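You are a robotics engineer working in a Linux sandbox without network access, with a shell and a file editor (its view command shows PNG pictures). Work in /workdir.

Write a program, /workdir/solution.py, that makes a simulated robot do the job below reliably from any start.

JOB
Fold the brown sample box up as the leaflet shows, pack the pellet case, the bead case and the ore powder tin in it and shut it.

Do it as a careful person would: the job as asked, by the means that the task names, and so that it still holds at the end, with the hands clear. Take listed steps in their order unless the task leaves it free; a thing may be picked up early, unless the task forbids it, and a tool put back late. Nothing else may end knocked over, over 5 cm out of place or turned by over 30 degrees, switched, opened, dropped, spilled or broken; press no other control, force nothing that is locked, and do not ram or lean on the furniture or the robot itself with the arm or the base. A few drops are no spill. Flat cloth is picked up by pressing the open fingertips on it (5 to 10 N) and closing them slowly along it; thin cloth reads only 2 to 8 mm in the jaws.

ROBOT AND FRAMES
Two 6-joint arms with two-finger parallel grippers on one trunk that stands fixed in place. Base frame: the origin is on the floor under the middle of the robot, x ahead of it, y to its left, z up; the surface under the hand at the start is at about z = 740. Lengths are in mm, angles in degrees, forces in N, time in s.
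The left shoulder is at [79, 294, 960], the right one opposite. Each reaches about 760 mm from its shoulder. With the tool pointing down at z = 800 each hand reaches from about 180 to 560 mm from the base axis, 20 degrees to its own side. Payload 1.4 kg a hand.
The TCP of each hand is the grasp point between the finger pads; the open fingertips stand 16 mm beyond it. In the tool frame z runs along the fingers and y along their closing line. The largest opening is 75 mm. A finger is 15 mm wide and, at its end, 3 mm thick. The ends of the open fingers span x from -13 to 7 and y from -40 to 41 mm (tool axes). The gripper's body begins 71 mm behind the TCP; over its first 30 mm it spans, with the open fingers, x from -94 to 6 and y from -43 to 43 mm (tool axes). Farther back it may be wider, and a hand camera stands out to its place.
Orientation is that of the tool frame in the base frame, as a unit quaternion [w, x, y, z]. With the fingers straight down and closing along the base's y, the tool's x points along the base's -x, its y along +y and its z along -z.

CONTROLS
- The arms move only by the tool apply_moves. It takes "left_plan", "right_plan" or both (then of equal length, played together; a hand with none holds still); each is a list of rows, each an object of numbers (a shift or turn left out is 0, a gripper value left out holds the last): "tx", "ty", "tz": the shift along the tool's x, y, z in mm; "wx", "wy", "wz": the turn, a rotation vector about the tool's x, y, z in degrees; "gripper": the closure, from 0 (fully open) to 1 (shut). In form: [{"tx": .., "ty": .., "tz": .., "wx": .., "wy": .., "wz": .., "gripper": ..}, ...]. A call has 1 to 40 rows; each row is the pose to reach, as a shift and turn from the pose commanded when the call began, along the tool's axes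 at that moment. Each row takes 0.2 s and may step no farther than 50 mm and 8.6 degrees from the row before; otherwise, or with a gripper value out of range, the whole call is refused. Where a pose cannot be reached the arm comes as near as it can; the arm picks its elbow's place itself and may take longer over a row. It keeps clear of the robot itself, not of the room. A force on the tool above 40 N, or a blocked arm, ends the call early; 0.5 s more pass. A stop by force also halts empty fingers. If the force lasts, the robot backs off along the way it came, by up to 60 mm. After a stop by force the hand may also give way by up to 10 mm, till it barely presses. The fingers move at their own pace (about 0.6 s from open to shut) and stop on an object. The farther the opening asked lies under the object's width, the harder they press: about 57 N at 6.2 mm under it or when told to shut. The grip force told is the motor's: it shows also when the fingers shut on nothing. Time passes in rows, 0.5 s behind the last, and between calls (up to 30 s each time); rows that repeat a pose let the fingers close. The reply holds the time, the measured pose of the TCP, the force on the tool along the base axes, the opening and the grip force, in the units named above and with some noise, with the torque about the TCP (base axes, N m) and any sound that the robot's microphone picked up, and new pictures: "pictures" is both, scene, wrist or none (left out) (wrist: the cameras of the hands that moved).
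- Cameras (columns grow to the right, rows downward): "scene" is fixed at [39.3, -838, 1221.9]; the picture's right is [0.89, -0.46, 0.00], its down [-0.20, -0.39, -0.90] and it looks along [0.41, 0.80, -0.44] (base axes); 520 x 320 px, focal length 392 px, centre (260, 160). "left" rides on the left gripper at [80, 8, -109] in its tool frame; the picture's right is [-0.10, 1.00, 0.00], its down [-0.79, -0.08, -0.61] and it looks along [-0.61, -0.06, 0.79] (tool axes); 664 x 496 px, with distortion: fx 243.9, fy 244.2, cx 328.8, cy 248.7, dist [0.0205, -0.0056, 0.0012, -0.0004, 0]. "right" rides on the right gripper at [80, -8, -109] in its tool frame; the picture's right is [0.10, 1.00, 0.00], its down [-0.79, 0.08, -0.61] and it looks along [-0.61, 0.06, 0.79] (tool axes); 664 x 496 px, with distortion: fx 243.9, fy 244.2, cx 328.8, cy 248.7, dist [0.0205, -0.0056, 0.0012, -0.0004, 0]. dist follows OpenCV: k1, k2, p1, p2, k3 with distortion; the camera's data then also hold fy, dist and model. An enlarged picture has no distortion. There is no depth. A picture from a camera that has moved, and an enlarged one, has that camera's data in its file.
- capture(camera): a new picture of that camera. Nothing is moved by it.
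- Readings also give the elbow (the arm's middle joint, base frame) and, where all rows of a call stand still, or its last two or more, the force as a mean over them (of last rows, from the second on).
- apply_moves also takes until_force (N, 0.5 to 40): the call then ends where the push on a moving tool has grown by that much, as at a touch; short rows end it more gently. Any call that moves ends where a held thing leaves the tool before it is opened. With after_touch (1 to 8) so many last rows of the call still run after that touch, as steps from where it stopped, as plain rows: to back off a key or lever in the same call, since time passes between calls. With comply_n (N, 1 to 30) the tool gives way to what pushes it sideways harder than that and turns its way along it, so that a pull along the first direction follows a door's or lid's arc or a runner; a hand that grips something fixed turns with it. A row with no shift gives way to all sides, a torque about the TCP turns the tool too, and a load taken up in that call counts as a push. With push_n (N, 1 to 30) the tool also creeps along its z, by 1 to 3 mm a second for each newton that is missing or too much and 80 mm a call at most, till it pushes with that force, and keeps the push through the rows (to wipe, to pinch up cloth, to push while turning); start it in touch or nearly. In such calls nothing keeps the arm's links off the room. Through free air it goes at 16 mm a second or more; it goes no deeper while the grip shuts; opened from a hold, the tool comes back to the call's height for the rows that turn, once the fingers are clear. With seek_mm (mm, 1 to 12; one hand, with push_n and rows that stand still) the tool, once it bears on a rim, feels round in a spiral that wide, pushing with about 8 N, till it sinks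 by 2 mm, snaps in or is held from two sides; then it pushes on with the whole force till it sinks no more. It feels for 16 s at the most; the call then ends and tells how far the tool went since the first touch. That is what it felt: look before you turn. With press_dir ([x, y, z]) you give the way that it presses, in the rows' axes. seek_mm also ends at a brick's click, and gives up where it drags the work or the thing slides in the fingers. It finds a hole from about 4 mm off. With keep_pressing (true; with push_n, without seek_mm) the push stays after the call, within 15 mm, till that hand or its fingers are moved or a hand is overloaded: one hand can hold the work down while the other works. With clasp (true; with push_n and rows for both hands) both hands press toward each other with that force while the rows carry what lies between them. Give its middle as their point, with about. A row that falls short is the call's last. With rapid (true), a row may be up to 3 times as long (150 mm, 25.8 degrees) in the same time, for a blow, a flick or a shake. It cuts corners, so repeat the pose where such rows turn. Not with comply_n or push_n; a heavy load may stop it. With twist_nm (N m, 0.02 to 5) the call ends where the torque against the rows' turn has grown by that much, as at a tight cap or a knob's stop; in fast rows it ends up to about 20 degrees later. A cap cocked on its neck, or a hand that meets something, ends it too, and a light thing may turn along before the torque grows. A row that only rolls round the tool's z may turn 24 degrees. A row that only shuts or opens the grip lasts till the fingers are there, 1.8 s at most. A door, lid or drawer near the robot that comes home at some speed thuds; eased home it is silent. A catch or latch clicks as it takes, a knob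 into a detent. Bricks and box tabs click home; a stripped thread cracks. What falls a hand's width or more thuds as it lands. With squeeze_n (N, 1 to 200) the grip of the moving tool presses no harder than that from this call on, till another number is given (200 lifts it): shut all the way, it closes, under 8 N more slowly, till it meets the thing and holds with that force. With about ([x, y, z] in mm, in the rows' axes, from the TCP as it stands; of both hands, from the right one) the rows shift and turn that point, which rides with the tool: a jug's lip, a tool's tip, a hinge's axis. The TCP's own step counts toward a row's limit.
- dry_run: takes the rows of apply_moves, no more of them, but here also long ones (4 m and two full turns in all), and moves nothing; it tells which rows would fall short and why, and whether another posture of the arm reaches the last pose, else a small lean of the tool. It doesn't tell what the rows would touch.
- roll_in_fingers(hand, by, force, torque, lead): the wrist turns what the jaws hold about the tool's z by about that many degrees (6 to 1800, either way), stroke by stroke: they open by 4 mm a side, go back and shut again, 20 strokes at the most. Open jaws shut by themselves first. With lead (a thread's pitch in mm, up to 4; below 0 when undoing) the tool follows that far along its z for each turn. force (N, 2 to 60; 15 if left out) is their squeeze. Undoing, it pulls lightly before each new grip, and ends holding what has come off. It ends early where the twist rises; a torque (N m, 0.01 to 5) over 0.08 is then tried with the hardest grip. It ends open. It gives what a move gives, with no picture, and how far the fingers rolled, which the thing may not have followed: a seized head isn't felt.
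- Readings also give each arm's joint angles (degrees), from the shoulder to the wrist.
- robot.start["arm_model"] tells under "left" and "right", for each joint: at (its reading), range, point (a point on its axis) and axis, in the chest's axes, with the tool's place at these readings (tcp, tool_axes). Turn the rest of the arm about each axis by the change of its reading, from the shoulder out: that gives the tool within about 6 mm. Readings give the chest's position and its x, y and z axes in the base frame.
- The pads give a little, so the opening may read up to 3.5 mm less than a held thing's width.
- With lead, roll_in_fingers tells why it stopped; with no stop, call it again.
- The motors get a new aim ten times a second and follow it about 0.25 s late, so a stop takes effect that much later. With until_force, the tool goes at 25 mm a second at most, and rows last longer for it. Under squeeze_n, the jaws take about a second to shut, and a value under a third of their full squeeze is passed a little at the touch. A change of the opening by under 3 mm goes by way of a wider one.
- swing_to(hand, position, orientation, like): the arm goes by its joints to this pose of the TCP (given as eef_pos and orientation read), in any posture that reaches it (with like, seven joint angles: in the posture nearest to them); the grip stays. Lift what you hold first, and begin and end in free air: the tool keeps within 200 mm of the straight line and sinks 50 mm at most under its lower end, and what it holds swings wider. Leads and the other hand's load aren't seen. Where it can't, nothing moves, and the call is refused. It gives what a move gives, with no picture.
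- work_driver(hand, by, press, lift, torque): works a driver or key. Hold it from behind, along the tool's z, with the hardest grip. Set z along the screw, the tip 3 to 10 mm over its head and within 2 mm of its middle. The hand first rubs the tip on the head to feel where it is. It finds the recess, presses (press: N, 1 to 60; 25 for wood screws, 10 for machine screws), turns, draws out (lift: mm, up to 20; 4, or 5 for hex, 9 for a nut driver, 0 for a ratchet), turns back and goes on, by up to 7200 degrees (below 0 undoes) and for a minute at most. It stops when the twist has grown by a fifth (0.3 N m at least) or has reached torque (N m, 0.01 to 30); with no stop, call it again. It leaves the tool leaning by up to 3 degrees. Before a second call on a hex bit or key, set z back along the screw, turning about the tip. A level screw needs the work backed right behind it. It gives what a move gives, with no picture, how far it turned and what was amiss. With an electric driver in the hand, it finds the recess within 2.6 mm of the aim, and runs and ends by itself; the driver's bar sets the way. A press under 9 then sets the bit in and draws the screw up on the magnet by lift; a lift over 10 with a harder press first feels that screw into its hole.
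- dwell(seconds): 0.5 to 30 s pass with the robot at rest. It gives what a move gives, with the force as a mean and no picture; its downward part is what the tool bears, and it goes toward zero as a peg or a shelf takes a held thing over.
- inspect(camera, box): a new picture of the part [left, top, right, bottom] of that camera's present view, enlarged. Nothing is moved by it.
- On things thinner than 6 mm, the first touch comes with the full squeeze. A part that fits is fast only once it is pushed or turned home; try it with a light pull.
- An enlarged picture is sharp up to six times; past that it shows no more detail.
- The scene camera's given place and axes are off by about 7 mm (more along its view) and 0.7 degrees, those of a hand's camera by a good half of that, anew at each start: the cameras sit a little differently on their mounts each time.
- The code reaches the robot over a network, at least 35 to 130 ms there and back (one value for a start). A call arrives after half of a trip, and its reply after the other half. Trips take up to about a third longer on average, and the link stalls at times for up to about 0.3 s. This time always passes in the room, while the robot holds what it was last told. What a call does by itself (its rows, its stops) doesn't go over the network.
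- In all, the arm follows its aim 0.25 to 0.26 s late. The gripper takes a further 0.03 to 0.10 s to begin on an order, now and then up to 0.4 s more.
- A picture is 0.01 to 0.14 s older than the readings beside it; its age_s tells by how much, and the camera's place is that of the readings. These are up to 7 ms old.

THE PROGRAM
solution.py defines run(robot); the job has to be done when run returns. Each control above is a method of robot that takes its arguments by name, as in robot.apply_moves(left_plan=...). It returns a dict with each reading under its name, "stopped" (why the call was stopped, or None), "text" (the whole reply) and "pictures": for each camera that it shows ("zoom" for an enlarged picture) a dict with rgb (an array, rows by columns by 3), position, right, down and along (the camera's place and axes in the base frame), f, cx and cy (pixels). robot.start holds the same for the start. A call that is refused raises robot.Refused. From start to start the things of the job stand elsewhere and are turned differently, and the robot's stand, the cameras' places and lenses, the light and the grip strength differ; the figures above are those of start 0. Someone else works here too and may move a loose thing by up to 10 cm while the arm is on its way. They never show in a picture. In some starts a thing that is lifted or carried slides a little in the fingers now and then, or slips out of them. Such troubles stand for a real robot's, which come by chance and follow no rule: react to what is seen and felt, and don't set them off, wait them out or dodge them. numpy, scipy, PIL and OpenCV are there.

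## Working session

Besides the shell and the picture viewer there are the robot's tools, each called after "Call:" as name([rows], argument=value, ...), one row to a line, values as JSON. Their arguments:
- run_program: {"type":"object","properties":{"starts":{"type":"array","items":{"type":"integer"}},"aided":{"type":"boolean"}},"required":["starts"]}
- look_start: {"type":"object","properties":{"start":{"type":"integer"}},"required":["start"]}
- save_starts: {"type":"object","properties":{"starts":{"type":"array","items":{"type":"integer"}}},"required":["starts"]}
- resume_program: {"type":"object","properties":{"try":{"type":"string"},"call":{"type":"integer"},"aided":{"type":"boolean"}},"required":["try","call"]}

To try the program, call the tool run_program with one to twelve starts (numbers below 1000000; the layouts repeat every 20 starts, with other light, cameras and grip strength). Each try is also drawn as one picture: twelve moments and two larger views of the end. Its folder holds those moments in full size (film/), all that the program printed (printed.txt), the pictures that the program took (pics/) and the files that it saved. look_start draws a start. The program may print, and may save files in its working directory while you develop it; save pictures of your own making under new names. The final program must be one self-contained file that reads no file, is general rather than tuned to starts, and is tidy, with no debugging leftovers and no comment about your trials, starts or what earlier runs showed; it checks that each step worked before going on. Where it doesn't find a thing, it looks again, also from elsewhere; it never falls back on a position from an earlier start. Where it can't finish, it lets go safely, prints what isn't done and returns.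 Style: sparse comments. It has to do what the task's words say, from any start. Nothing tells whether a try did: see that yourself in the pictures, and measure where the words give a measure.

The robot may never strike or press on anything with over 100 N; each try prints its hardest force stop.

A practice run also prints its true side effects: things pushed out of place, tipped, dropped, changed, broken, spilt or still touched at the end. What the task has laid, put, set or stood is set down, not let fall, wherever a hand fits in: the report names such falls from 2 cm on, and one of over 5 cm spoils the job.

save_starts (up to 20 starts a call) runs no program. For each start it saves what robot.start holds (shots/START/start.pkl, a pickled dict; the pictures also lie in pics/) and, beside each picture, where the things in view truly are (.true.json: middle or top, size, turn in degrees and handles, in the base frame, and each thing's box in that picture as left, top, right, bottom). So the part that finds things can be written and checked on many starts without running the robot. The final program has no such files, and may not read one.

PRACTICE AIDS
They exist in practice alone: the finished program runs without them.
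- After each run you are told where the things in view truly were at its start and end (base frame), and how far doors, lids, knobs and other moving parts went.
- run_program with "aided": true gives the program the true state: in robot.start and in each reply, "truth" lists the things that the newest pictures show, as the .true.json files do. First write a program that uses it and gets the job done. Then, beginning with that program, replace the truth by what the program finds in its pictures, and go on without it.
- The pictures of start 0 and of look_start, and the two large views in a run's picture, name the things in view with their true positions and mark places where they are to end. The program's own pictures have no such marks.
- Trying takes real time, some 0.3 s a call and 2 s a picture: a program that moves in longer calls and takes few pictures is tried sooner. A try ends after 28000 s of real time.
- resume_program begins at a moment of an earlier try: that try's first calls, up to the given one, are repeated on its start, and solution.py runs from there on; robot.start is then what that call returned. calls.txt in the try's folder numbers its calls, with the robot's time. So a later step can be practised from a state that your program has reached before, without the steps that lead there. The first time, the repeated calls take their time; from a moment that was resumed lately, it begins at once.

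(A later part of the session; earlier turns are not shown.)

```bash
cd /workdir && cat src/a_geom.py src/b_view.py src/c_arm.py
```

```text
import re
from contextlib import suppress
from functools import cached_property
from types import SimpleNamespace

import numpy as np
import cv2
from scipy.spatial.transform import Rotation
from scipy.optimize import least_squares
from scipy import ndimage

HANDS = ("left", "right")
X, Y, Z = np.eye(3)


def vec(*values):
    return np.array(values, float)


def unit(v):
    v = np.asarray(v, float)
    return v / np.linalg.norm(v)


def turn(vector):
    return cv2.Rodrigues(np.asarray(vector, float))[0]


def about(axis, degrees):
    return turn(unit(axis) * np.radians(degrees))


def turn_of(R):
    return Rotation.from_matrix(R).as_rotvec()


def pose(R=np.eye(3), p=(0, 0, 0)):
    T = np.eye(4)
    T[:3, :3], T[:3, 3] = R, p
    return T


def inverse(T):
    return pose(T[:3, :3].T, -T[:3, :3].T @ T[:3, 3])


def apply(T, points):
    return np.asarray(points, float) @ T[:3, :3].T + T[:3, 3]


def hinge(point, axis, degrees):
    R = about(axis, degrees)
    return pose(R, np.asarray(point, float) - R @ point)


def blend(A, B, s):
    R = A[:3, :3] @ turn(s * turn_of(A[:3, :3].T @ B[:3, :3]))
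    return pose(R, A[:3, 3] + s * (B[:3, 3] - A[:3, 3]))


def apart(A, B):
    return np.linalg.norm(A[:3, 3] - B[:3, 3]), np.degrees(np.linalg.norm(turn_of(A[:3, :3].T @ B[:3, :3])))


def read_pose(reply, hand):
    w, x, y, z = reply[hand + "_orientation"]
    return pose(Rotation.from_quat([x, y, z, w]).as_matrix(), reply[hand + "_eef_pos"])


def read_joints(reply, hand):
    return np.delete(np.array(reply[hand + "_joint angles"], float), 2)


class Chain:
    """Kinematics of one arm; joint angles in degrees."""

    def __init__(self, start, hand):
        model = start["arm_model"][hand]
        chest = np.array(start["chest position"], float)
        self.at, self.limits, self.points, self.axes = (
            np.delete(np.array(model[key], float), 2, axis=0) for key in ("at", "range", "point", "axis"))
        self.points += chest
        self.axes /= np.linalg.norm(self.axes, axis=1)[:, None]
        self.tool = pose(Rotation.from_matrix(np.array(model["tool_axes"]).T).as_matrix(), model["tcp"] + chest)

    def forward(self, q):
        R, p = np.eye(3), np.zeros(3)
        points, axes = np.empty((6, 3)), np.empty((6, 3))
        for i, angle in enumerate(np.radians(q - self.at)):
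            points[i], axes[i] = R @ self.points[i] + p, R @ self.axes[i]
            R = R @ turn(self.axes[i] * angle)
            p = points[i] - R @ self.points[i]
        return pose(R, p) @ self.tool, points, axes

    def jacobian(self, q):
        T, points, axes = self.forward(q)
        return T, np.vstack([np.cross(axes, T[:3, 3] - points).T, axes.T])

    def solve(self, goal, q, offset=0.0):
        """Joint angles for the goal, and the miss; at a joint's limit, the position counts more than the posture."""
        low, high = self.limits.T + offset + [[1.5], [-1.5]]
        q, weight = np.clip(q, low, high), vec(1, 1, 1, 60, 60, 60)
        for _ in range(40):
            T, J = self.jacobian(q)
            miss = weight * np.r_[goal[:3, 3] - T[:3, 3], turn_of(goal[:3, :3] @ T[:3, :3].T)]
            J = J * weight[:, None]
            for _ in range(2):
                step = np.degrees(np.linalg.solve(J.T @ J + 25 * np.eye(6), J.T @ miss))
                J[:, ((q <= low) & (step < 0)) | ((q >= high) & (step > 0))] = 0
            if np.abs(step).max() < 0.003:
                break
            q = np.clip(q + step * min(1, 25 / np.abs(step).max()), low, high)
        return q, np.linalg.norm(miss)


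# One finger's outline as its hand camera sees it, in the tool frame with the jaws shut.
FINGER_OUTLINE = np.array([(6.81, 22.82, -51), (6.37, 6.99, -12.17), (6.08, 2.35, 15.19), (5.26, -0.04, 15.61),
                           (-6.79, -0.44, 14.52), (-46.21, 1.57, -31)])


class View:
    """A hand camera's picture, with its lens and its place."""

    def __init__(self, picture, arm):
        self.hand, self.q, self.heading, self.width, self.pose = arm.hand, arm.q, arm.heading, arm.width, arm.camera()
        self.rgb = np.array(picture["rgb"], np.float32)
        grey = self.rgb[-96:-6, 260:400].mean((0, 1)) + 1  # the gripper's body gives the white balance
        self.rgb *= grey[1] / grey
        self.soft = cv2.GaussianBlur(self.rgb, (0, 0), 0.9)
        self.f = vec(picture["f"], picture.get("fy", picture["f"]))
        self.centre = vec(picture["cx"], picture["cy"]) - 0.5
        self.dist = np.array(picture.get("dist", np.zeros(5)), float)

    @cached_property
    def covered(self):
        covered = np.pad(np.zeros_like(self.rgb[6:-6, 6:-6, 0], np.uint8), 6, constant_values=1)
        covered[345:, 215:445] = 1
        for side in (-1, 1):
            corners = self.project((FINGER_OUTLINE + self.width / 2 * Y) * (1, side, 1), MOUNT[self.hand])
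            corners = cv2.convexHull(np.int32(np.vstack([corners, corners[0] + (20 * side, 40), corners[-1] + (0, 150)])))
            cv2.polylines(cv2.fillPoly(covered, [corners], 1), [corners], True, 1, 20)
        return covered

    def pixels(self, points):
        """Pixels of points given in the camera's frame."""
        xy = np.clip(points[..., :2] / np.maximum(points[..., 2:], 1.0), -2, 2)
        x, y = xy[..., 0], xy[..., 1]
        k1, k2, p1, p2 = self.dist[:4]
        r2 = np.minimum(x * x + y * y, 3.5)
        gain = 1 + k1 * r2 + k2 * r2 * r2
        bent = np.stack([x * gain + 2 * p1 * x * y + p2 * (r2 + 2 * x * x),
                         y * gain + p1 * (r2 + 2 * y * y) + 2 * p2 * x * y], -1)
        return np.where(points[..., 2:] > 1.0, bent * self.f + self.centre, -1e3)

    def project(self, points, camera=None):
        return self.pixels(apply(inverse(self.pose if camera is None else camera), points))

    def sample(self, image, points):
        pixels = self.project(points).astype(np.float32).reshape(-1, points.shape[-2], 2)
        return cv2.remap(image, pixels, None, cv2.INTER_LINEAR).reshape(points.shape[:-1] + image.shape[2:])

    def shows(self, pixels):
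        """Whether the pixels lie in the picture and beside the gripper."""
        columns, rows = np.int32(np.clip(pixels, 0, np.subtract(self.covered.shape[::-1], 1))).T
        return self.covered[rows, columns] == 0


TABLE = 740.0
OPEN = 75.0
TIP = pose(p=(0, 0, 16))
MOUNT = {"left": pose(turn(np.radians((-28.45, -31.38, 91.78))), (80.0, 7.85, -109.3)),
         "right": pose(turn(np.radians((-30.57, -27.73, 81.11))), (80.2, -7.85, -109.7))}
STIFFNESS = np.radians(vec(80, 80, 80, 10, 10, 10))  # N m per degree
FRICTION = vec(0.24, 0.72, 0.45, 0.37, 0.31, 0.35)  # degrees by which a joint trails its command
ERROR_SPREAD = np.array([
    (1.0, 1.0, 1.0, 2.5, 2.5, 2.5),  # joint zeros
    (2.5, 2.5, 5.0, 0.3, 0.3, 0.3),  # camera mount
    (3.0, 3.0, 3.0, 0.8, 0.8, 0.01),  # arm base
    (0.01, 0.08, 0.2, 0.4, 0.4, 0.01),  # sag per N m
    (0.1, 0.03, 0.03, 0.05, 0.1, 0.1),  # backlash
    (1.0, 1.0, 1.0, 1.0, 1.0, 0.5)])  # gain in percent
ERROR_MEAN = np.zeros((6, 6))
ERROR_MEAN[3] = (0, 0.08, 0.2, 0.4, 0.4, 0)
ERROR_MEAN[4] = (0.1, 0, 0, 0, 0.03, 0.05)

# Balls (x, y, z, radius) that cover one finger and the rest of the hand, in the tool frame.
FINGER_BALLS = np.array([(3, 0, 13, 3), (-3, 0, 13, 3), (2, 1, 4, 4), (-10, 1, 4, 4), (2, 2, -6, 4), (-19, 1, -6, 4),
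                         (0, 4, -18, 6), (-15, 4, -18, 5), (-29, 2, -18, 4), (-2, 8, -32, 8), (-22, 7, -32, 7),
                         (-42, 4, -32, 6), (-5, 13, -49, 11), (-30, 12, -50, 11), (-60, 8, -48, 9), (-88, 8, -56, 9)], float)
HAND_BALLS = np.array([(x, y, -72, 15) for x in (-9, -34, -58, -83) for y in (-27, 0, 27)]
                      + [(-44, 0, z, 31) for z in (-100, -130, -160)] + [(-85, 0, -98, 16)]
                      + [(x, 0, -122, 7) for x in (0, 20, 40, 60)] + [(88, 0, -120, 24), (-44, 0, -195, 65)], float)


def nudge(x):
    return pose(turn(np.radians(x[3:6])), x[:3])


class Way:
    """A waypoint: the fingertips' pose, the opening, and the force (N) and moment (N m) to exert there."""

    def __init__(self, T, width=None, force=(0, 0, 0), moment=(0, 0, 0)):
        self.T, self.width, self.force, self.moment = T, width, vec(*force), vec(*moment)

    def toward(self, other, s):
        return Way(blend(self.T, other.T, s), self.width if other.width is None else other.width,
                   self.force + s * (other.force - self.force), self.moment + s * (other.moment - self.moment))

    def moved(self, shift=(0, 0, 0), width=None, force=(0, 0, 0)):
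        return Way(pose(p=shift) @ self.T, self.width if width is None else width, force)

    def balls(self):
        """Centres and radii of balls that cover the hand."""
        finger = FINGER_BALLS + (0, self.width / 2, 0, 0)
        balls = np.vstack([finger, finger * (1, -1, 1, 1), HAND_BALLS])
        return apply(self.T @ inverse(TIP), balls[:, :3]), balls[:, 3]


class Trouble(Exception):
    """A step has not worked."""


class Arm:
    """One arm: where its fingertips truly are, and what to command so that they get somewhere."""

    def __init__(self, start, hand):
        self.hand = hand
        self.chain = Chain(start, hand)
        self.errors = ERROR_MEAN.copy()
        self.sent = self.wanted = self.chain.at.copy()
        self.heading, self.checks = np.zeros(6), 10
        self.read(start)
        self.way = Way(self.tip(), self.width)

    def read(self, reply):
        self.q = read_joints(reply, self.hand)
        self.width = reply[self.hand + "_width"]
        self.grip_force = reply[self.hand + "_grasp_force"]

    def weight_torque(self, q):
        T, points, axes = self.chain.forward(q)
        centres = np.array([points[0], (points[1] + points[2]) / 2, (points[2] + points[3]) / 2,
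                            (points[3] + points[4]) / 2, points[5], apply(T, (-44, 0, -90))])
        weights = 0.00981 * vec(0, 1.4, 1.0, 0.45, 0.35, 0.6)
        beyond = np.triu(np.ones((6, 6))) * weights
        levers = beyond @ centres - beyond.sum(1)[:, None] * points
        return axes[:, 1] * levers[:, 0] - axes[:, 0] * levers[:, 1]

    def bend(self, q, heading, errors):
        middle = vec(20, 40, 80, 50, 90, 0)
        return errors[0] + errors[3] * self.weight_torque(q) - errors[4] * heading + errors[5] * (q - middle) / 100

    def stand(self, errors):
        shoulder = pose(p=self.chain.points[0])
        return shoulder @ nudge(errors[2]) @ inverse(shoulder)

    def tool(self, q, heading, errors):
        return self.stand(errors) @ self.chain.forward(q + self.bend(q, heading, errors))[0]

    def tip(self):
        lag = self.sent - self.q
        load = STIFFNESS * (lag - np.clip(lag, -FRICTION, FRICTION))
        return self.tool(self.q - self.errors[3] * load / 2, self.heading, self.errors) @ TIP

    def mount(self, errors=None):
        return MOUNT[self.hand] @ nudge((self.errors if errors is None else errors)[1])

    def camera(self):
        return self.tip() @ inverse(TIP) @ self.mount()

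    def joints_for(self, T, near):
        goal = inverse(self.stand(self.errors)) @ T @ inverse(TIP)
        bend = self.bend(near, np.zeros(6), self.errors)
        links, miss = self.chain.solve(goal, near + bend, bend)
        return links - self.bend(links - bend, np.zeros(6), self.errors), miss

    def reach(self, T):
        return min((self.joints_for(T, np.r_[self.wanted[:5], roll]) for roll in (-80, 0, 80)), key=lambda result: result[1])

    def command(self, q, way):
        """Joint command that brings the motors to q against friction and the force."""
        self.heading = np.clip(self.heading + (q - self.wanted) / 0.15, -1, 1)
        self.wanted = q
        T, points, axes = self.chain.forward(q)
        torque = np.cross(axes, (T @ TIP)[:3, 3] - points) @ way.force / 1000 + axes @ way.moment
        lead = torque * (1 / STIFFNESS + self.errors[3] / 2)
        lead /= max(1, np.abs(lead).max() / 9.5, abs(lead[1:4].sum()) / 17)  # more would count as a blocked arm
        low, high = self.chain.limits.T
        command = np.clip(q + FRICTION * self.heading + lead, low + 0.5, high - 0.5)
        shift, angle = apart(self.chain.forward(self.sent)[0], self.chain.forward(command)[0])
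        return self.sent + (command - self.sent) / max(1, shift / 46, angle / 8)

    def halt(self):
        """After a stop the robot's command lies near the measured pose."""
        self.sent = self.wanted = self.q
        self.way, self.checks = Way(self.tip(), self.way.width), 0.3

    def recall(self):
        """In free air the readings show where the command lies."""
        surprise = self.q + FRICTION * self.heading - self.sent
        self.checks = 1 if (np.abs(surprise) > 2 * FRICTION + 1.2).any() else self.checks + 1
        self.sent = self.sent + surprise / min(self.checks, 20)


class Body:
    """Both arms, moved by the true poses of their fingertips."""

    def __init__(self, robot):
        self.robot = robot
        self.arms = {hand: Arm(robot.start, hand) for hand in HANDS}
        self.clicks = 0

    def play(self, rows, **options):
        """rows: for each hand a list of (joint angles, waypoint)."""
        count = max(map(len, rows.values()))
        rows = {hand: some + some[-1:] * (count - len(some)) for hand, some in rows.items()}
        first = losses = 0
        while first < count:
            plans, commands = {}, {hand: self.arms[hand].sent for hand in rows}
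            for hand, some in rows.items():
                arm = self.arms[hand]
                origin = inverse(arm.chain.forward(arm.sent)[0])
                plans[hand + "_plan"] = []
                for q, way in some[first:first + 40]:
                    arm.sent, arm.way = arm.command(q, way), way
                    step = origin @ arm.chain.forward(arm.sent)[0]
                    values = *step[:3, 3], *np.degrees(turn_of(step[:3, :3])), np.clip(1 - way.width / OPEN, 0, 1)
                    plans[hand + "_plan"].append(dict(zip(("tx", "ty", "tz", "wx", "wy", "wz", "gripper"), map(float, values))))
            try:
                reply = self.robot.apply_moves(**plans, **options)
            except self.robot.Refused:
                for hand, command in commands.items():
                    self.arms[hand].sent = command
                raise Trouble("a move was refused")
            for arm in self.arms.values():
                arm.read(reply)
            self.clicks += "".join(re.findall("heard:.*", reply["text"])).count("click")
            for hand, arm in self.arms.items():
                if reply["stopped"] or re.search(hand + " hand out of reach", reply["text"]):
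                    rows.setdefault(hand, [(arm.wanted, arm.way)] * count)
                    arm.halt()
            if "left the tool" in (reply["stopped"] or "") and losses < 3:
                first, losses = first + int(re.search(r"\d+", reply["stopped"])[0]) - 1, losses + 1
            elif reply["stopped"] or "out of reach" in reply["text"]:
                raise Trouble("an arm was held up")
            else:
                first += 40

    def move(self, speed=60, hold=0, **options):
        """Straight moves through the waypoints given as left= and right=, in step with each other."""
        paths = {hand: options.pop(hand) for hand in HANDS if hand in options}
        paths = {hand: path if isinstance(path, list) else [path] for hand, path in paths.items()}
        rows = {hand: [(self.arms[hand].wanted, self.arms[hand].way)] for hand in paths}
        for k in range(max(map(len, paths.values()))):
            legs = {hand: (rows[hand][-1][1], path[min(k, len(path) - 1)]) for hand, path in paths.items()}
            count = 1
            for a, b in legs.values():
                shift, angle = apart(a.T, b.T)
                count = max(count, shift / (0.2 * speed), angle / min(5, 0.1 * speed), np.linalg.norm(a.force - b.force) / 3)
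            count = int(np.ceil(count))
            for hand, (a, b) in legs.items():
                for s in np.arange(1, count + 1) / count:
                    way = a.toward(b, s)
                    q, miss = self.arms[hand].joints_for(way.T, rows[hand][-1][0])
                    if miss > 16:
                        raise Trouble(f"the {hand} hand cannot reach {way.T[:3, 3].round()}")
                    rows[hand].append((q, way))
        self.play({hand: some[1:] + some[-1:] * hold for hand, some in rows.items()}, **options)

    def swing(self, **goals):
        """Moves through free air, joint by joint, easing in and out."""
        rows = {}
        for hand, way in goals.items():
            arm = self.arms[hand]
            q, miss = arm.reach(way.T)
            if miss > 9:
                raise Trouble(f"the {hand} hand cannot reach {way.T[:3, 3].round()}")
            way = Way(way.T, arm.way.width if way.width is None else way.width)
            poses = [arm.chain.forward(arm.wanted + s * (q - arm.wanted))[0] for s in np.linspace(0, 1, 9)]
            shift, angle = 8 * np.max([apart(a, b) for a, b in zip(poses, poses[1:])], axis=0)
            count = int(max(shift / 21, angle / 4)) + 3
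            eased = (1 - np.cos(np.pi * np.arange(1, count + 1) / count)) / 2
            rows[hand] = [(arm.wanted + s * (q - arm.wanted), way) for s in eased]
        self.play(rows)
        for hand in goals:
            self.arms[hand].recall()

    def look(self, hand):
        reply = self.robot.dwell(seconds=0.5)
        for arm in self.arms.values():
            arm.read(reply)
        return View(self.robot.capture(camera=hand)["pictures"][hand], self.arms[hand])
```

```bash
cd /workdir && cat src/cb_box.py src/dd_track.py src/de_table.py
```

```text
CARD = 2.9
# The box frame: origin under the floor's middle, x away from the robot, y toward the front wall.
# For each panel of the flat blank: its parent, a point of its crease, the way outward from there, its corners.
PANELS = {
    "floor": (None, (0, 0), (1, 0), [(84.4, -89.3), (84.4, 89.3), (-84.4, 89.3), (-84.4, -89.3)]),
    "front": ("floor", (0, 89.3), (0, 1), [(86, 89.3), (86, 142.6), (-86, 142.6), (-86, 89.3)]),
    "top": ("front", (0, 142.6), (0, 1), [(81, 142.6), (81, 148.6), (-81, 148.6), (-81, 142.6)]),
    "inner": ("top", (0, 148.6), (0, 1), [(80.9, 148.6), (78.1, 199.2), (-78.1, 199.2), (-80.9, 148.6)]),
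    "back": ("floor", (0, -89.3), (0, -1), [(-86, -89.3), (-86, -142.7), (86, -142.7), (86, -89.3)]),
    "lid": ("back", (0, -142.7), (0, -1), [(-78.6, -142.7), (-78.6, -310), (78.6, -310), (78.6, -142.7)]),
    "flap": ("lid", (0, -310), (0, -1), [(-74.2, -310), (-62.8, -353.5), (62.8, -353.5), (74.2, -310)])}
SIDES = {"far": 1, "near": -1}
ENDS = {"front": 1, "back": -1}
for side, u in SIDES.items():
    PANELS[side + " side"] = ("floor", (u * 84.4, 0), (u, 0),
                              (vec((84.4, -85.5), (136.5, -85.5), (136.5, 85.5), (84.4, 85.5)) * (u, 1))[::u])
    PANELS[side + " wing"] = ("lid", (u * 78.6, -241), (u, 0),
                              (vec((78.6, -302.8), (124, -284.8), (124, -197.5), (118.1, -185), (109.4, -170),
                                   (97.8, -156), (86, -149), (78.6, -149)) * (u, 1))[::u])
    for end, v in ENDS.items():
        PANELS[f"{side} {end} ear"] = (side + " side", (u * 111, v * 85.5), (0, v),
                                       (vec((134.6, 85.5), (134.6, 125.2), (124.5, 145.2), (87.5, 145.2),
                                            (87.5, 85.5)) * (u, v))[::u * v])


def flat_crease(name):
    """A crease's frame in the flat blank: x outward over the panel, y along the crease, z up."""
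    _, point, outward, _ = PANELS[name]
    return pose(np.column_stack([(*outward, 0), np.cross(Z, (*outward, 0)), Z]), (*point, CARD / 2))


CREASES = {name: flat_crease(name) for name in PANELS}
HINGES = list(PANELS)[1:]


def folded(angles):
    """For each panel, what takes its points from the flat blank to where the folds put them."""
    frames = {"floor": np.eye(4)}
    for name in HINGES:
        frames[name] = frames[PANELS[name][0]] @ hinge(CREASES[name][:3, 3], -CREASES[name][:3, 1], angles.get(name, 0))
    return frames


def borne_by(name, apart_from=()):
    """A panel and those that hang on it."""
    children = [child for child in HINGES if PANELS[child][0] == name and child not in apart_from]
    return [name] + [panel for child in children for panel in borne_by(child, apart_from)]


def panel_bounds(corners):
    """Half planes (a, b, c) whose common part is the panel."""
    corners = np.array(corners, float)
    steps = np.roll(corners, -1, axis=0) - corners
    normals = steps[:, ::-1] * (1, -1) / np.linalg.norm(steps, axis=1)[:, None]
    return np.resize(np.column_stack([normals, -(normals @ corners.T).max(1)]), (8, 3))


def panel_corners(angles):
    return np.array([apply(T, np.pad(np.resize(PANELS[name][3], (8, 2)), ((0, 0), (0, 1)))) for name, T in folded(angles).items()])


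LID_RESTS = np.vstack([np.linspace((90, 91), (90, 61), 4), np.linspace((50, 55), (44, 1), 14), np.linspace((44, -2), (1, -2), 18)])
BOUNDS = np.array([panel_bounds(panel[3]) for panel in PANELS.values()])
RIMS = {name: [np.pad(part, ((0, 0), (0, 1))) for part in along_edges(np.array(panel[3], float), 5)] for name, panel in PANELS.items()}


class Sighting:
    """Measures the partly folded box in one picture."""

    def __init__(self, view):
        self.view, soft = view, view.soft
        self.card = np.where(is_card(soft), 1, -1.0 * (is_table(soft) | (soft.min(2) > 90))).astype(np.float32)
        self.slopes = [cv2.Sobel(np.log(soft + 12), cv2.CV_32F, 1 - k, k) / 8 for k in (0, 1)]

    def depths(self, frames, points):
        """Where the line of sight through each point first meets a panel, as a share of the way to the point."""
        back = np.array([inverse(T)[:3] for T in frames.values()])
        eye = back @ self.view.pose[:, 3]
        rays = np.einsum("pij,nj->npi", back[:, :, :3], points - self.view.pose[:3, 3])
        share = (CARD / 2 - eye[:, 2]) / (rays[..., 2] + 1e-9)
        spots = eye[:, :2] + rays[..., :2] * share[..., None]
        within = (np.einsum("pkj,npj->npk", BOUNDS[..., :2], spots) + BOUNDS[..., 2] < 0.5).all(2)
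        return np.where(within & (share > 0), share, np.inf).min(1)

    def rims(self, box, angles, names):
        """Points along the rims of those panels, and how the camera sees them."""
        frames = {name: box @ T for name, T in folded(angles).items()}
        T = np.concatenate([[frames[name]] * len(RIMS[name][0]) for name in names])
        flat, tangents = (np.vstack([RIMS[name][k] for name in names]) for k in (0, 1))
        middle = np.einsum("nij,nj->ni", T[:, :3, :3], flat + CARD / 2 * Z) + T[:, :3, 3]
        tangents, normals = np.einsum("nij,nj->ni", T[:, :3, :3], tangents), T[:, :3, 2]
        outward, sight = np.cross(tangents, normals), middle - self.view.pose[:3, 3]
        distance = np.linalg.norm(sight, axis=1)
        aside = np.cross(tangents, sight)
        sense = np.sign((aside * outward).sum(1))[:, None]
        length = np.linalg.norm(aside, axis=1)
        aside *= sense / length[:, None]
        skin = normals * np.sign((aside * normals).sum(1))[:, None] * CARD / 2
        beyond = middle + skin + aside * (1 + distance[:, None] / 80)
        seen = (self.depths(frames, middle + skin) > 1 - 4 / distance) & self.view.shows(self.view.project(middle))
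        return SimpleNamespace(outer=middle + skin, inner=middle - skin, within=middle - 4 * outward, beyond=beyond,
                               tangents=tangents * np.sign((sight * normals).sum(1))[:, None], weight=seen * length / distance ** 2,
                               free=seen & np.isinf(self.depths(frames, beyond)),
                               panel=np.concatenate([[name] * len(RIMS[name][0]) for name in names]))

    def support(self, box, angles, names):
        """How well the picture bears out those panels' rims."""
        rims = self.rims(box, angles, names)
        normals = self.view.project(rims.beyond) - self.view.project(rims.outer)
        normals /= np.linalg.norm(normals, axis=1, keepdims=True) + 1e-9
        both = np.array([rims.outer, rims.inner])
        slope = sum(self.view.sample(self.slopes[k], both) * normals[:, k, None] for k in (0, 1))
        edge = np.tanh(np.abs(slope).mean(2) / 0.05).mean(0)
        within, beyond = self.view.sample(self.card, np.array([rims.within, rims.beyond]))
        worth = np.maximum(within, 0) * (edge - 0.4) + np.minimum(within, 0) - 0.5 * rims.free * np.maximum(beyond, 0)
        return rims.weight @ worth

    def scan(self, box, angles, name, hinges):
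        """The best support for a panel and those that hang on it, and the angles of the given hinges among them."""
        names, choices = borne_by(name, hinges), np.arange(-30.5 if name.endswith(" ear") else 0.5, 112, 1.5)
        peaks = [(0.0, {})]
        if name in hinges:
            supports = ndimage.gaussian_filter1d([self.support(box, {**angles, name: choice}, names) for choice in choices], 0.7)
            supports -= 1e-4 * np.minimum(np.abs(choices - angles[name]), 20)
            tops = np.flatnonzero(supports == ndimage.maximum_filter1d(supports, 5))
            peaks = [(supports[k], {name: float(choices[k])}) for k in sorted(tops, key=lambda k: -supports[k])[:3]]
        results = []
        for support, found in peaks:
            for child in hinges:
                if PANELS[child][0] in names:
                    more, others = self.scan(box, {**angles, **found}, child, hinges)
                    support, found = support + more, {**found, **others}
            results.append((support, found))
        return max(results, key=lambda result: result[0])

    def cover(self, corners):
        """By how much card outweighs all else where panels with these corners would show."""
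        card = self.card[::3, ::3]
        shape = np.zeros(card.shape, np.uint8)
        for panel in np.int32(self.view.project(corners) / 3):
            cv2.fillConvexPoly(shape, panel, 1)
        return card[shape > 0].sum()

    def search(self, box, angles):
        """The place near the given one where the box covers most card."""
        corners = panel_corners(angles)
        for step, count in ((22, 6), (8, 2)):
            shifts = np.arange(-count, count + 1) * step
            places = (box @ pose(about(Z, yaw * step), (u, v, 0)) for u in shifts for v in shifts for yaw in (-1, -0.5, 0, 0.5, 1))
            box = max(places, key=lambda place: self.cover(apply(place, corners)))
        return box

    def search_lid(self, box, angles):
        """Of the ways in which the back wall and the lid can come to rest, the one that covers most card."""
        choices = ({**angles, "back": back, "lid": lid} for back, lid in LID_RESTS)
        return max(choices, key=lambda choice: self.cover(apply(box, panel_corners(choice))))

    def fit(self, box, angles, names, reaches, loose=()):
        """Draws the outline of those panels to where card meets table: place, angles, share of the outline found, doubt in mm."""
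        camera = self.view.pose
        spread = np.r_[15, 15, 4, 0.7, 0.7, 0.7, 0.2, 0.2, 0.2, [5 if name in loose else 2 if angles[name] else 0.2 for name in HINGES]]

        def state(x):
            x = x * spread
            return box @ nudge((x[0], x[1], 0, 0, 0, x[2])), camera @ nudge(x[3:9]) @ inverse(camera), {
                name: angles[name] + change for name, change in zip(HINGES, x[9:])}

        def frames(x):
            place, error, bent = state(x)
            return {name: error @ place @ T for name, T in folded(bent).items()}
        x, steps = np.zeros(len(spread)), np.eye(len(spread))
        for reach in reaches:
            place, error, bent = state(x)
            rims = self.rims(error @ place, bent, names)
            if rims.free.sum() < 10:
                return box, angles, 0.0, np.inf
            points, panels = rims.outer[rims.free], rims.panel[rims.free]
            pixels, normals, gaps, good = card_border(self.view, camera, points, rims.tangents[rims.free], reach)
            now, J = frames(x), []
            for step in steps:
                then, moved = frames(x + step / 100), points.copy()
                for name in set(panels):
                    moved[panels == name] = apply(then[name] @ inverse(now[name]), points[panels == name])
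                J.append(((self.view.project(moved) - pixels) * normals).sum(1) * 100)
            J, change, left = np.array(J), np.zeros(len(x)), gaps
            for scale in np.linspace(reach, max(0.7, reach / 8), 8):
                weights = good / (1 + (left / scale) ** 2) ** 2 / (2 * scale) ** 2
                information = (J * weights) @ J.T + steps
                change = np.linalg.solve(information, (J * weights) @ gaps - x)
                left = gaps - change @ J
            x += change
        within, beyond = self.view.sample(self.card, np.array([rims.within, rims.beyond]))[:, rims.free]
        found = good & (np.abs(left) < 2)
        missed = ~found & ((within < -0.5) | (beyond > 0.5))
        doubt = np.sqrt(np.diag(np.linalg.inv(information))[:3]) * spread[:3] * (1, 1, 2)
        place, _, bent = state(x)
        return place, {name: angles[name] and bent[name] for name in HINGES}, found.sum() / (found.sum() + missed.sum() + 3), doubt.max()

    def measure(self, box, angles, hinges):
        """Place, angles, share of the outline found and doubt; the given hinges may have moved by any amount."""
        steady, reaches = borne_by("floor", hinges), (24, 14, 8, 4)
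        place, _, share, doubt = self.fit(box, angles, steady, reaches)
        if doubt > 4:
            steady = list(PANELS)
            place, _, share, _ = self.fit(box, angles, steady, reaches)
        if share < 0.75:
            other, _, better, _ = self.fit(self.search(box, angles), angles, steady, reaches)
            place = other if better > share + 0.1 else place
        scanned = hinges
        if "lid" in hinges:
            angles, scanned = self.search_lid(place, angles), ()
        return self.fit(place, {**angles, **self.scan(place, angles, "floor", scanned)[1]}, list(PANELS), (6, 3, 2), hinges)


CASE_HEIGHT = 18.0
LEAFLET_WIDTH = 420.0
LEAFLET_LEAN = 25.0


def is_red(rgb):
    return rgb[..., 0] > 1.9 * rgb[..., 1:].max(-1) + 3


def is_blue(rgb):
    return (rgb[..., 2] > 1.6 * rgb[..., 0] + 3) & (rgb[..., 2] > 1.2 * rgb[..., 1])


def is_pale(rgb):
    return (rgb.max(-1) < 1.25 * rgb.min(-1)) & (rgb[..., 1] > 35) & ~is_table(rgb)


# For each case: the colour of its lid, half its width, and whether it is square.
CASES = {"pellet case": (is_red, 25.5, False), "bead case": (is_blue, 24.5, True), "ore powder tin": (is_pale, 25.5, False)}


def case_rim(name, places, margin):
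    """For each place (x, y, yaw), points that far outside the case and the normals there, as complex numbers."""
    _, half, square = CASES[name]
    rim = np.exp(1j * np.radians(np.arange(5, 360, 10)))
    normals = 1j ** np.round(np.angle(rim) / (np.pi / 2)) if square else rim
    rim = normals * (half + margin + 1j * half * np.angle(rim / normals))
    turns = np.exp(1j * np.radians(places[:, 2:]))
    return places[:, :1] + 1j * places[:, 1:2] + turns * rim, turns * normals


def find_case(name, view):
    """A score up to 1, and the place (x, y, yaw) where the picture best shows the case."""
    own, ground = np.float32(CASES[name][0](view.soft)), np.float32(is_table(view.soft) | is_card(view.soft))
    other = np.float32(is_red(view.soft) | is_blue(view.soft)) * (1 - own)

    def share(image, places, margin, outline=True):
        flat, normals = case_rim(name, places, margin)
        low = outline & (((complex(*view.pose[:2, 3]) - flat) / normals).real > 0)
        return view.sample(image, np.stack([flat.real, flat.imag, TABLE + np.where(low, 2, CASE_HEIGHT)], -1)).mean(1)

    def score(places, slack):
        lid = np.minimum(1, 1.5 * share(own, places, -4, False)) - share(other, places, -4, False)
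        return lid * share(ground, places, slack) - share(own, places, slack) / 2 - share(ground, places, -14, False)
    places = GRID[ndimage.uniform_filter(view.sample(own, GRID + CASE_HEIGHT * Z), 11) > 0.12] * (1, 1, 0)
    places = places[np.linalg.norm(places[:, :2] - view.pose[:2, 3], axis=1) < 2 * (view.pose[2, 3] - TABLE)]
    if not len(places):
        return 0.0, None
    place = places[score(places, 9).argmax()]
    for step, yaws in ((2.0, np.arange(-45, 45, 6)), (0.6, np.arange(-6, 7, 1.5))):
        shifts = step * np.arange(-5, 6)
        places = place + np.stack(np.meshgrid(shifts, shifts, yaws if CASES[name][2] else 0), -1).reshape(-1, 3)
        place = places[sum(share(own, places, -margin, False) - share(own, places, margin) for margin in (1, 2, 4)).argmax()]
    return float(score(place[None], 5)[0]), place


def table_cells(views, blank):
    """The cells of GRID where some picture shows the work table's top, and those together with where the blank lies."""
    seen = np.any([is_table(from_above(view)) for view in views], axis=0)
    corners = np.int32((OUTLINE @ blank[:2, :2].T + blank[:2, 3] - GRID[0, 0, :2])[:, ::-1] / CELL + 0.5)
    labels = ndimage.label(ndimage.binary_opening(cv2.fillPoly(np.uint8(seen), [corners], 1), iterations=2))[0]
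    flat = (np.bincount(labels.ravel())[labels] > 600) & (labels > 0)
    return ndimage.binary_opening(flat & seen), flat


def hull(cells):
    corners = cv2.convexHull(np.argwhere(cells.T).astype(np.int32))
    return cv2.fillConvexPoly(np.zeros(cells.shape, np.uint8), corners, 1) > 0


def find_leaflet(views, flat):
    """The middle of the leaflet's foot, or None: a pale border of its width behind what lies flat."""
    pale = np.any([is_pale(from_above(view)) for view in views], axis=0) & ~flat
    border = np.roll(flat, 2, axis=0) & np.roll(pale, -1, axis=0) & np.roll(pale, -4, axis=0)
    votes = border - 1.0 * (np.roll(flat, -2, axis=0) | np.roll(pale, 2, axis=0))
    along, best, foot = np.arange(-LEAFLET_WIDTH / 2, LEAFLET_WIDTH / 2, CELL) / CELL, 0.25, None
    for slope in np.linspace(-0.14, 0.14, 15):
        line = np.abs(np.arange(-8, 9)[:, None] - slope * along) < 1.5
        score = cv2.filter2D(votes, -1, line / line.sum(), borderType=cv2.BORDER_CONSTANT) * (np.abs(GRID[..., 1]) < 450)
        if score.max() > best:
            best, foot = score.max(), GRID[np.unravel_index(score.argmax(), score.shape)] - (CELL / 2 + 150 * abs(slope)) * X
    return foot
```

```bash
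cd /workdir && cat src/e_job.py src/g_pack.py
```

```text
def aim(yaw=0.0, lean=0.0, toward=None):
    """Fingers down with the hand's body toward yaw, then leaning so that they point toward that or another heading."""
    heading = about(Z, yaw if toward is None else toward) @ X
    return about(np.cross(-Z, heading), lean) @ about(Z, yaw) @ np.diag([-1.0, 1.0, -1.0])


def over_table(x, y, height, yaw=0.0, lean=0.0, width=OPEN):
    return Way(pose(aim(yaw, lean), (x, y, TABLE + height)), width)


PARKED = {"left": over_table(340, 190, 170, -30), "right": over_table(350, -420, 225)}
# Where the hands go for a first look round: x, y, height, yaw and lean, left and right.
LOOKOUTS = [((340, 70, 200, -15, 0), (330, -220, 200, 10, 0)), ((390, 80, 140, -80, 12), (380, -330, 150, 80, 0)),
            ((425, 140, 180, -25, 18), (370, -200, 130, -60, 0)), ((330, 30, 100, -45, 10), (390, -290, 180, 0, 20))]


class Bench:
    """What the robot knows of the table and the things on it."""

    def __init__(self, robot):
        self.body = Body(robot)
        self.arms = self.body.arms
        self.calibration = Calibration(self.arms)
        self.angles = dict.fromkeys(HINGES, 0.0)
        self.box = self.table = self.leaflet = None
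        self.cases = {}
        self.locked = self.carrying = False
        self.attempt = 0

    @property
    def detour(self):
        """A shift of the lookouts, so that each attempt at a step sees things from elsewhere."""
        return vec(0, 18 * sin(120 * self.attempt), 6 * self.attempt)

    def at(self, point, R, width=None, force=(0, 0, 0)):
        """A waypoint given in the box frame."""
        return Way(self.box @ pose(R, point), width, self.box[:3, :3] @ force)

    def go(self, hand, ways, **options):
        self.body.move(**{hand: ways}, **options)

    def rise(self, *hands, height=80):
        ways = {hand: self.arms[hand].way for hand in hands}
        paths = {hand: [way.moved(), way.moved((TABLE + height - way.T[2, 3]) * Z)]
                 for hand, way in ways.items() if way.T[2, 3] < TABLE + height - 3}
        if paths:
            self.body.move(speed=110, **paths)

    def tour(self, stations, shift=(0, 0, 0)):
        views = []
        for left, right in stations:
            self.body.swing(left=left.moved(shift), right=right.moved(shift))
            views += [self.body.look(hand) for hand in HANDS]
        return views

    def calibrate(self, views):
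        """Calibrates the arms on the flat blank, and finds it."""
        blank = self.calibration.take(views)
        if blank is None:
            raise Trouble("the pictures do not agree on where the blank lies")
        self.box = blank

    def look_round(self):
        first, *others = [[over_table(*lookout) for lookout in pair] for pair in LOOKOUTS]
        views = self.tour([first], self.detour)
        toward_blank = np.clip(search_blank(views)[:3, 3] - (400, -110, 0), (0, -90, 0), (70, 0, 0))
        views += self.tour(others, self.detour + toward_blank)
        self.calibrate(views)
        bare, flat = table_cells(views, self.box)
        self.leaflet = find_leaflet(views, flat)
        if self.leaflet is None:
            raise Trouble("the leaflet was not found")
        self.table = hull(bare)
        for name in CASES:
            self.locate(name, views)

    def look_closely(self):
        at = self.at
        self.rise(*HANDS)
        self.calibrate(self.tour([(at((-20, 130, 80), aim(-110), OPEN), at((0, -220, 90), aim(85), OPEN)),
                                  (at((10, 150, 90), aim(10, 15)), at((-20, -230, 70), aim(-10))),
                                  (at((0, 190, 70), aim(0, 35, -70)), at((50, -90, 80), aim(90, 15, 20))),
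                                  (at((-10, 160, 100), aim(-50)), at((-60, -90, 80), aim(90, 15, 160))),
                                  (at((20, 60, 70), aim(-85, 35)), at((0, -130, 80), aim(80, 35)))], self.detour))

    def locate(self, name, views):
        """Finds a case in these pictures, or else in new ones from other places."""
        def sighted(view):
            score, place = find_case(name, view)
            expected = score > 0 and name in self.cases and np.linalg.norm((place - self.cases[name])[:2]) < 15
            return score + 0.25 * expected, place
        score, place = max(map(sighted, views), key=lambda result: result[0])
        for lookout in ((380, 120, 170, -10), (440, 170, 190, -90), (450, 190, 170, 0, 15), (330, -20, 170, -50), (400, 90, 190, 50)):
            if score > 0.62:
                break
            self.travel(over_table(*lookout, width=0))
            score, place = sighted(self.body.look("left"))
        if score <= 0.62:
            raise Trouble(f"the {name} was not found")
        self.cases[name] = place

    def short_of_leaflet(self, way):
        return way.moved(min(0, self.leaflet[0] - 110 + (way.T[2, 3] - TABLE) / 3 - way.T[0, 3]) * X)

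    def travel(self, way):
        """Takes the left hand to a waypoint above the things, keeping in front of the leaflet on the way."""
        self.rise("left", height=90)
        now = self.arms["left"].way
        if apart(now.T, self.short_of_leaflet(now).T)[0] > 5:
            self.go("left", self.short_of_leaflet(now), speed=120)
        self.body.swing(left=self.short_of_leaflet(way))
        if apart(way.T, self.short_of_leaflet(way).T)[0] > 5:
            self.go("left", way, speed=120)

    def vantage(self, hand, other=False):
        if hand == "left":
            return self.at((-10, 80, 150), aim(-75, 12), 0) if other else self.at((-10, 60, 150), aim(-30, 12), 0)
        return self.at((10, -200, 200), aim(10), 0) if other else self.at((-10, -160, 180), aim(85), 0)

    def observe(self, hand, *hinges):
        """Measures the box's place and those hinges; if that fails, all that may have moved, and from elsewhere."""
        loose = [name for name in (borne_by("back") if self.locked else HINGES) if self.angles[name] or name in hinges]
        for attempt in range(4):
            if attempt:
                self.rise(hand, height=110)
                self.body.swing(**{hand: self.short_of_leaflet(self.vantage(hand, attempt == 3).moved(self.detour))})
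            sighting = Sighting(self.body.look(hand))
            for unknown in (hinges, loose):
                box, angles, share, doubt = sighting.measure(self.box, self.angles, unknown)
                if share > 0.78 and doubt < 4:
                    self.box, self.angles = box, angles
                    return
            if attempt:
                self.box = sighting.search(self.box, self.angles)
        raise Trouble("the box does not look as it should")

    def slide(self, goal):
        """Drags the box to the goal with the fingertips of both hands pressed on it."""
        spots = {"left": (25 if self.angles["front"] > 5 else 150, aim(-60, 20)), "right": (-215, aim(80))}
        hover, paths, ends = {}, {}, {}
        for hand, (v, R) in spots.items():
            u = np.clip(300 - apply(self.box, v * Y)[0], -10, 60)  # clear of the robot's platform
            first, ends[hand] = (Way(pose(R, apply(T, (u, v, CARD))), force=-8 * Z) for T in (self.box, goal))
            drag = 3.4 * unit(ends[hand].T[:3, 3] - first.T[:3, 3]) - 8 * Z
            hover[hand] = first.moved(85 * Z, 0)
            paths[hand] = [first.moved(), first, first.moved(force=drag), ends[hand].moved(force=drag)]
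        self.rise(*HANDS)
        self.body.swing(**hover)
        for _ in range(3):
            self.body.move(**paths)
            short = {hand: (end.T - self.arms[hand].tip())[:3, 3] * (1, 1, 0) for hand, end in ends.items()}
            paths = {hand: arm.way.moved(np.clip(short[hand], -15, 15), force=arm.way.force) for hand, arm in self.arms.items()}
            if max(map(np.linalg.norm, short.values())) < 3:
                break
        self.body.move(**ends)
        self.rise(*HANDS)
        self.box = goal
        self.body.swing(left=PARKED["left"], right=self.vantage("right"))
        self.observe("right")

    def settle(self, nearest, farthest, y, slack=0):
        """Brings the box square to the robot, with its middle at y and within that range of x; tells if it was moved."""
        nearest = min(nearest, farthest - 14)
        goal = vec((nearest + farthest) / 2, y, 0)
        for slides in range(5):
            if (np.abs(table_place(self.box) - goal) < vec(goal[0] - nearest, 14, 4) + (slack + 2 * slides) * vec(1, 1, 0.2)).all():
                return slides > 0
            self.slide(on_table(goal))
        raise Trouble("the box does not slide into place")

    def let_go(self):
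        """Sets down what is carried, takes the force off, opens the fingers a little and raises the hands."""
        def set_down():
            way = self.arms["left"].way
            self.go("left", way.moved((TABLE + 5 - way.T[2, 3]) * Z), speed=40)

        def loosen():
            self.body.move(hold=3, **{hand: Way(arm.tip(), min(OPEN, arm.width + 25)) for hand, arm in self.arms.items()})
        for action in [set_down] * self.carrying + [loosen, lambda: self.rise(*HANDS, height=130)]:
            for _ in range(3):
                with suppress(Trouble):
                    action()
                    break
        self.carrying = False


SLOTS = {"bead case": (0, -36, 0), "ore powder tin": (36, 31, 0), "pellet case": (-36, 31, 0)}
PLATFORM = vec(-200, -470, 760), vec(190, 470, 880)  # the robot's own, with the margin that it keeps


def outside_block(points, low, high):
    return np.linalg.norm(np.maximum(np.maximum(low - points, points - high), 0), axis=1)


class Packer(Folder):
    def gaps(self, points, but):
        """How far the points are from anything but the table and one case."""
        behind = points - self.leaflet
        gaps = [outside_block(points, *PLATFORM),
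                np.maximum(behind @ vec(-cos(LEAFLET_LEAN), 0, sin(LEAFLET_LEAN)), np.abs(behind[:, 1]) - LEAFLET_WIDTH / 2) - 5,
                outside_block(points, vec(0, GRID[self.table][:, 1].max() + 30, 0), vec(2000, 2000, TABLE + 50))]
        for name, place in self.cases.items():
            if name != but:
                aside = np.linalg.norm(points[:, :2] - place[:2], axis=1) - (32 if CASES[name][2] else 26)
                gaps.append(np.maximum(aside, points[:, 2] - TABLE - CASE_HEIGHT - CARD))
        for bounds, T in zip(BOUNDS, folded(self.angles).values()):
            local = apply(inverse(self.box @ T), points)
            beyond = np.maximum((local[:, :2] @ bounds[:, :2].T + bounds[:, 2]).max(1), 0)
            gaps.append(np.hypot(beyond, local[:, 2] - CARD / 2) + 8 * (T[2, 2] > 0.99))
        return np.min(gaps, axis=0)

    def room(self, way, but):
        centres, radii = way.balls()
        return (self.gaps(centres, but) - radii).min()

    def bearing(self, place):
        """A place's distance and heading from the left arm's base."""
        away = place[:2] - self.arms["left"].chain.points[0][:2]
        return np.linalg.norm(away), np.degrees(np.arctan2(away[1], away[0]))

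    def over_case(self, place, height, yaw, lean, width):
        x, y = place[:2] + max(0, lean - 18) / 6 * vec(cos(yaw), sin(yaw))
        return over_table(x, y, height + CARD * self.in_box(place, 85), yaw, lean, width)

    def in_box(self, place, within):
        return np.abs(apply(inverse(self.box), (place[0], place[1], TABLE)) + 4 * Y).max() < within

    def hand_yaw(self, name, place, lean, width, lying=False):
        """The best yaw for the left hand at a case's place, or None."""
        arm, outward = self.arms["left"], self.bearing(place)[1]

        def merit(yaw):
            skew = abs((yaw - place[2] + 45) % 90 - 45) if lying and CASES[name][2] else 0
            gap = self.room(self.over_case(place, 6, yaw, lean, width), name)
            return min(gap, 14) - skew / 2 - abs(yaw - outward) / 25 if gap > 0 and skew < lean - 10 else -np.inf
        for value, yaw in sorted(((merit(yaw), yaw) for yaw in outward + np.arange(-104, 105, 4)), reverse=True):
            ways = (self.over_case(place, height, yaw, lean, width) for height in (6, 90))
            if value > -np.inf and all(arm.joints_for(way.T, np.r_[-outward, 50, 70, 60, 90, yaw - outward])[1] < 3 for way in ways):
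                return yaw
        return None

    def plan_carry(self, name, spots):
        """The first of the spots to which the case can be taken: the spot, the hand's lean and its yaws here and there."""
        for lean in (18, 30):
            here = self.hand_yaw(name, self.cases[name], lean, OPEN, lying=True)
            for spot in spots if here is not None else ():
                there = self.hand_yaw(name, spot, lean, 64)
                if there is not None:
                    return spot, lean, here, there
        return None

    def on_case(self, name, place):
        """The waypoint with the shut fingertips on a case's lid."""
        distance, heading = self.bearing(place)
        lean = np.interp(distance, (450, 620, 710), (20, 40, 58))
        ways = [Way(pose(R, (*place[:2], TABLE + CASE_HEIGHT)), 0)
                for R in (aim(heading, lean), aim(heading, lean + 8, heading - 50), aim(-90, 22, 180))]
        return max(ways, key=lambda way: min(5, self.room(way, name)) - round(self.arms["left"].reach(way.T)[1]))

    def draw_near(self, name):
        """Slides a case to a free place within easy reach, with the fingertips pressed on its lid."""
        here = vec(*self.cases[name][:2], TABLE)
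        spots = [spot for spot in self.free_spots(name, 570, 60) if np.linalg.norm(spot - here) > 30][:60]
        if not spots:
            raise Trouble(f"there is no room for the {name}")
        spot = max(spots, key=lambda spot: min(34, self.gaps(np.linspace(here, spot, 7)[1:] + 9 * Z, name).min()))
        first, last, pull = self.on_case(name, here), self.on_case(name, spot), 2 * unit(spot - here) - 5 * Z
        self.go("left", [first.moved(10 * Z), first.moved(force=-5 * Z), first.moved(force=pull), last.moved(force=pull),
                         last.moved(force=-3 * Z), last.moved(10 * Z), last.moved(72 * Z)])
        self.locate(name, [self.body.look("left")])

    def bring(self, name, spots):
        """Takes a case to one of the spots; if the jaws don't get round it where it lies, it is drawn nearer first."""
        for _ in range(6):
            plan, expected = self.plan_carry(name, spots), self.cases[name]
            hover = self.over_case(expected, 90, plan[2], plan[1], OPEN) if plan else self.on_case(name, expected).moved(72 * Z)
            self.travel(hover)
            self.locate(name, [self.body.look("left")])
            if np.linalg.norm((self.cases[name] - expected)[:2]) < 10:
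                if apart(self.arms["left"].way.T, hover.T)[0] > 6:
                    self.travel(hover)
                if plan:
                    return self.carry(name, *plan)
                self.draw_near(name)
        raise Trouble(f"the hand does not get at the {name}")

    def carry(self, name, spot, lean, here, there):
        place = self.cases[name]
        self.go("left", [self.over_case(place, height, here, lean, OPEN) for height in (35, 6)])
        self.go("left", self.arms["left"].way.moved(width=0), hold=3, squeeze_n=30)
        self.check_grip("left", name, 42, 71)
        ends = [self.over_case(end, 0, yaw, lean, 0) for end, yaw in ((place, here), (spot, there))]
        corners = [way.T[:2, 3] for way in (ends[0], *map(self.short_of_leaflet, ends), ends[1])]
        covered = np.r_[0, np.cumsum(np.linalg.norm(np.diff(corners, axis=0), axis=1) + 1e-3)]
        route = []
        for share in np.linspace(0, 1, int(max(covered[-1] / 36, abs(there - here) / 10)) + 2):
            x, y = (np.interp(share * covered[-1], covered, values) for values in np.transpose(corners))
            route.append(over_table(x, y, 76 if self.in_box((x, y), 185) else 34, here + share * (there - here), lean, 0))
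        self.carrying = True
        self.go("left", route, speed=95)
        self.carrying = self.arms["left"].width > 42
        self.check_grip("left", name, 42, 71)
        down = self.over_case(spot, 5, there, lean, 0)
        self.go("left", [down.moved(12 * Z), down.moved(5 * Z), down.moved(force=-2 * Z)], hold=1)
        self.carrying = False
        opened = down.moved(2 * Z, min(OPEN, self.arms["left"].width + 14))
        self.go("left", [opened, opened, opened.moved(90 * Z)])
        self.locate(name, [self.body.look("left")])

    def free_spots(self, name, farthest, room):
        """Places on the table with that much room, within that reach of the left arm, the nearest to the case first."""
        spots = GRID[::3, ::3][ndimage.distance_transform_edt(self.table)[::3, ::3] * CELL > 38]
        away = np.linalg.norm((spots - self.arms["left"].chain.points[0])[:, :2], axis=1)
        free = (away > 230) & (away < farthest) & (self.gaps(spots + 9 * Z, name) > room)
        cost = np.linalg.norm(spots[:, :2] - self.cases[name][:2], axis=1) + 3 * np.maximum(away - 520, 0)
        return [spots[k] for k in cost.argsort() if free[k]]

    def clear_room(self):
        """Moves aside the cases that lie where the blank is to be folded, and draws the blank there."""
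        nearest, farthest, y = self.place("far side")
        goal = on_table(((nearest + farthest) / 2, y, 0))

        def in_the_way(place, margin=0):
            def gap(box):
                return -cv2.pointPolygonTest(np.float32(OUTLINE), apply(inverse(box), (place[0], place[1], TABLE))[:2], True)
            u, v = place[:2] - goal[:2, 3]
            swept = min(gap(blend(self.box, goal, share)) for share in (0.25, 0.5, 0.75))
            return swept < 30 + margin or gap(goal) < 52 + margin or (abs(u - 20) < 75 + margin and v < 292 + margin)
        for name in 2 * list(CASES):
            if in_the_way(self.cases[name]):
                self.bring(name, [spot for spot in self.free_spots(name, 620, 46) if spot[1] > y and not in_the_way(spot, 8)][:30])
        self.travel(PARKED["left"])
        self.settle(nearest, farthest, y)

    def pack(self):
        for name in 3 * list(SLOTS):
            if not self.in_box(self.cases[name], 47):
                self.settle(*self.place("back"), slack=15)
                self.bring(name, [apply(self.box, SLOTS[name])])
                self.travel(self.vantage("left"))
                self.observe("left")
        view = self.body.look("left")
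        for name in CASES:
            self.locate(name, [view])
            if not self.in_box(self.cases[name], 47):
                raise Trouble(f"the {name} does not lie in the box")


def run(robot):
    job = Packer(robot)
    steps = {"finding the things": job.look_round, "making room": job.clear_room, "measuring the blank": job.look_closely,
             "raising the sides": job.raise_sides, "folding the ears in": job.fold_ears, "locking the front wall": job.fold_front,
             "raising the wings and flap": job.raise_lid_rim, "raising the back wall": job.raise_back,
             "packing the cases": job.pack, "shutting the lid": job.shut_lid}
    for done, (title, step) in enumerate(steps.items()):
        for job.attempt in range(6):
            try:
                step()
                break
            except Trouble as trouble:
                print(f"While {title}: {trouble}.")
                job.let_go()
        else:
            print("Not done:", ", ".join(list(steps)[done:]))
            return
    print("The box is folded, packed and shut.")
```

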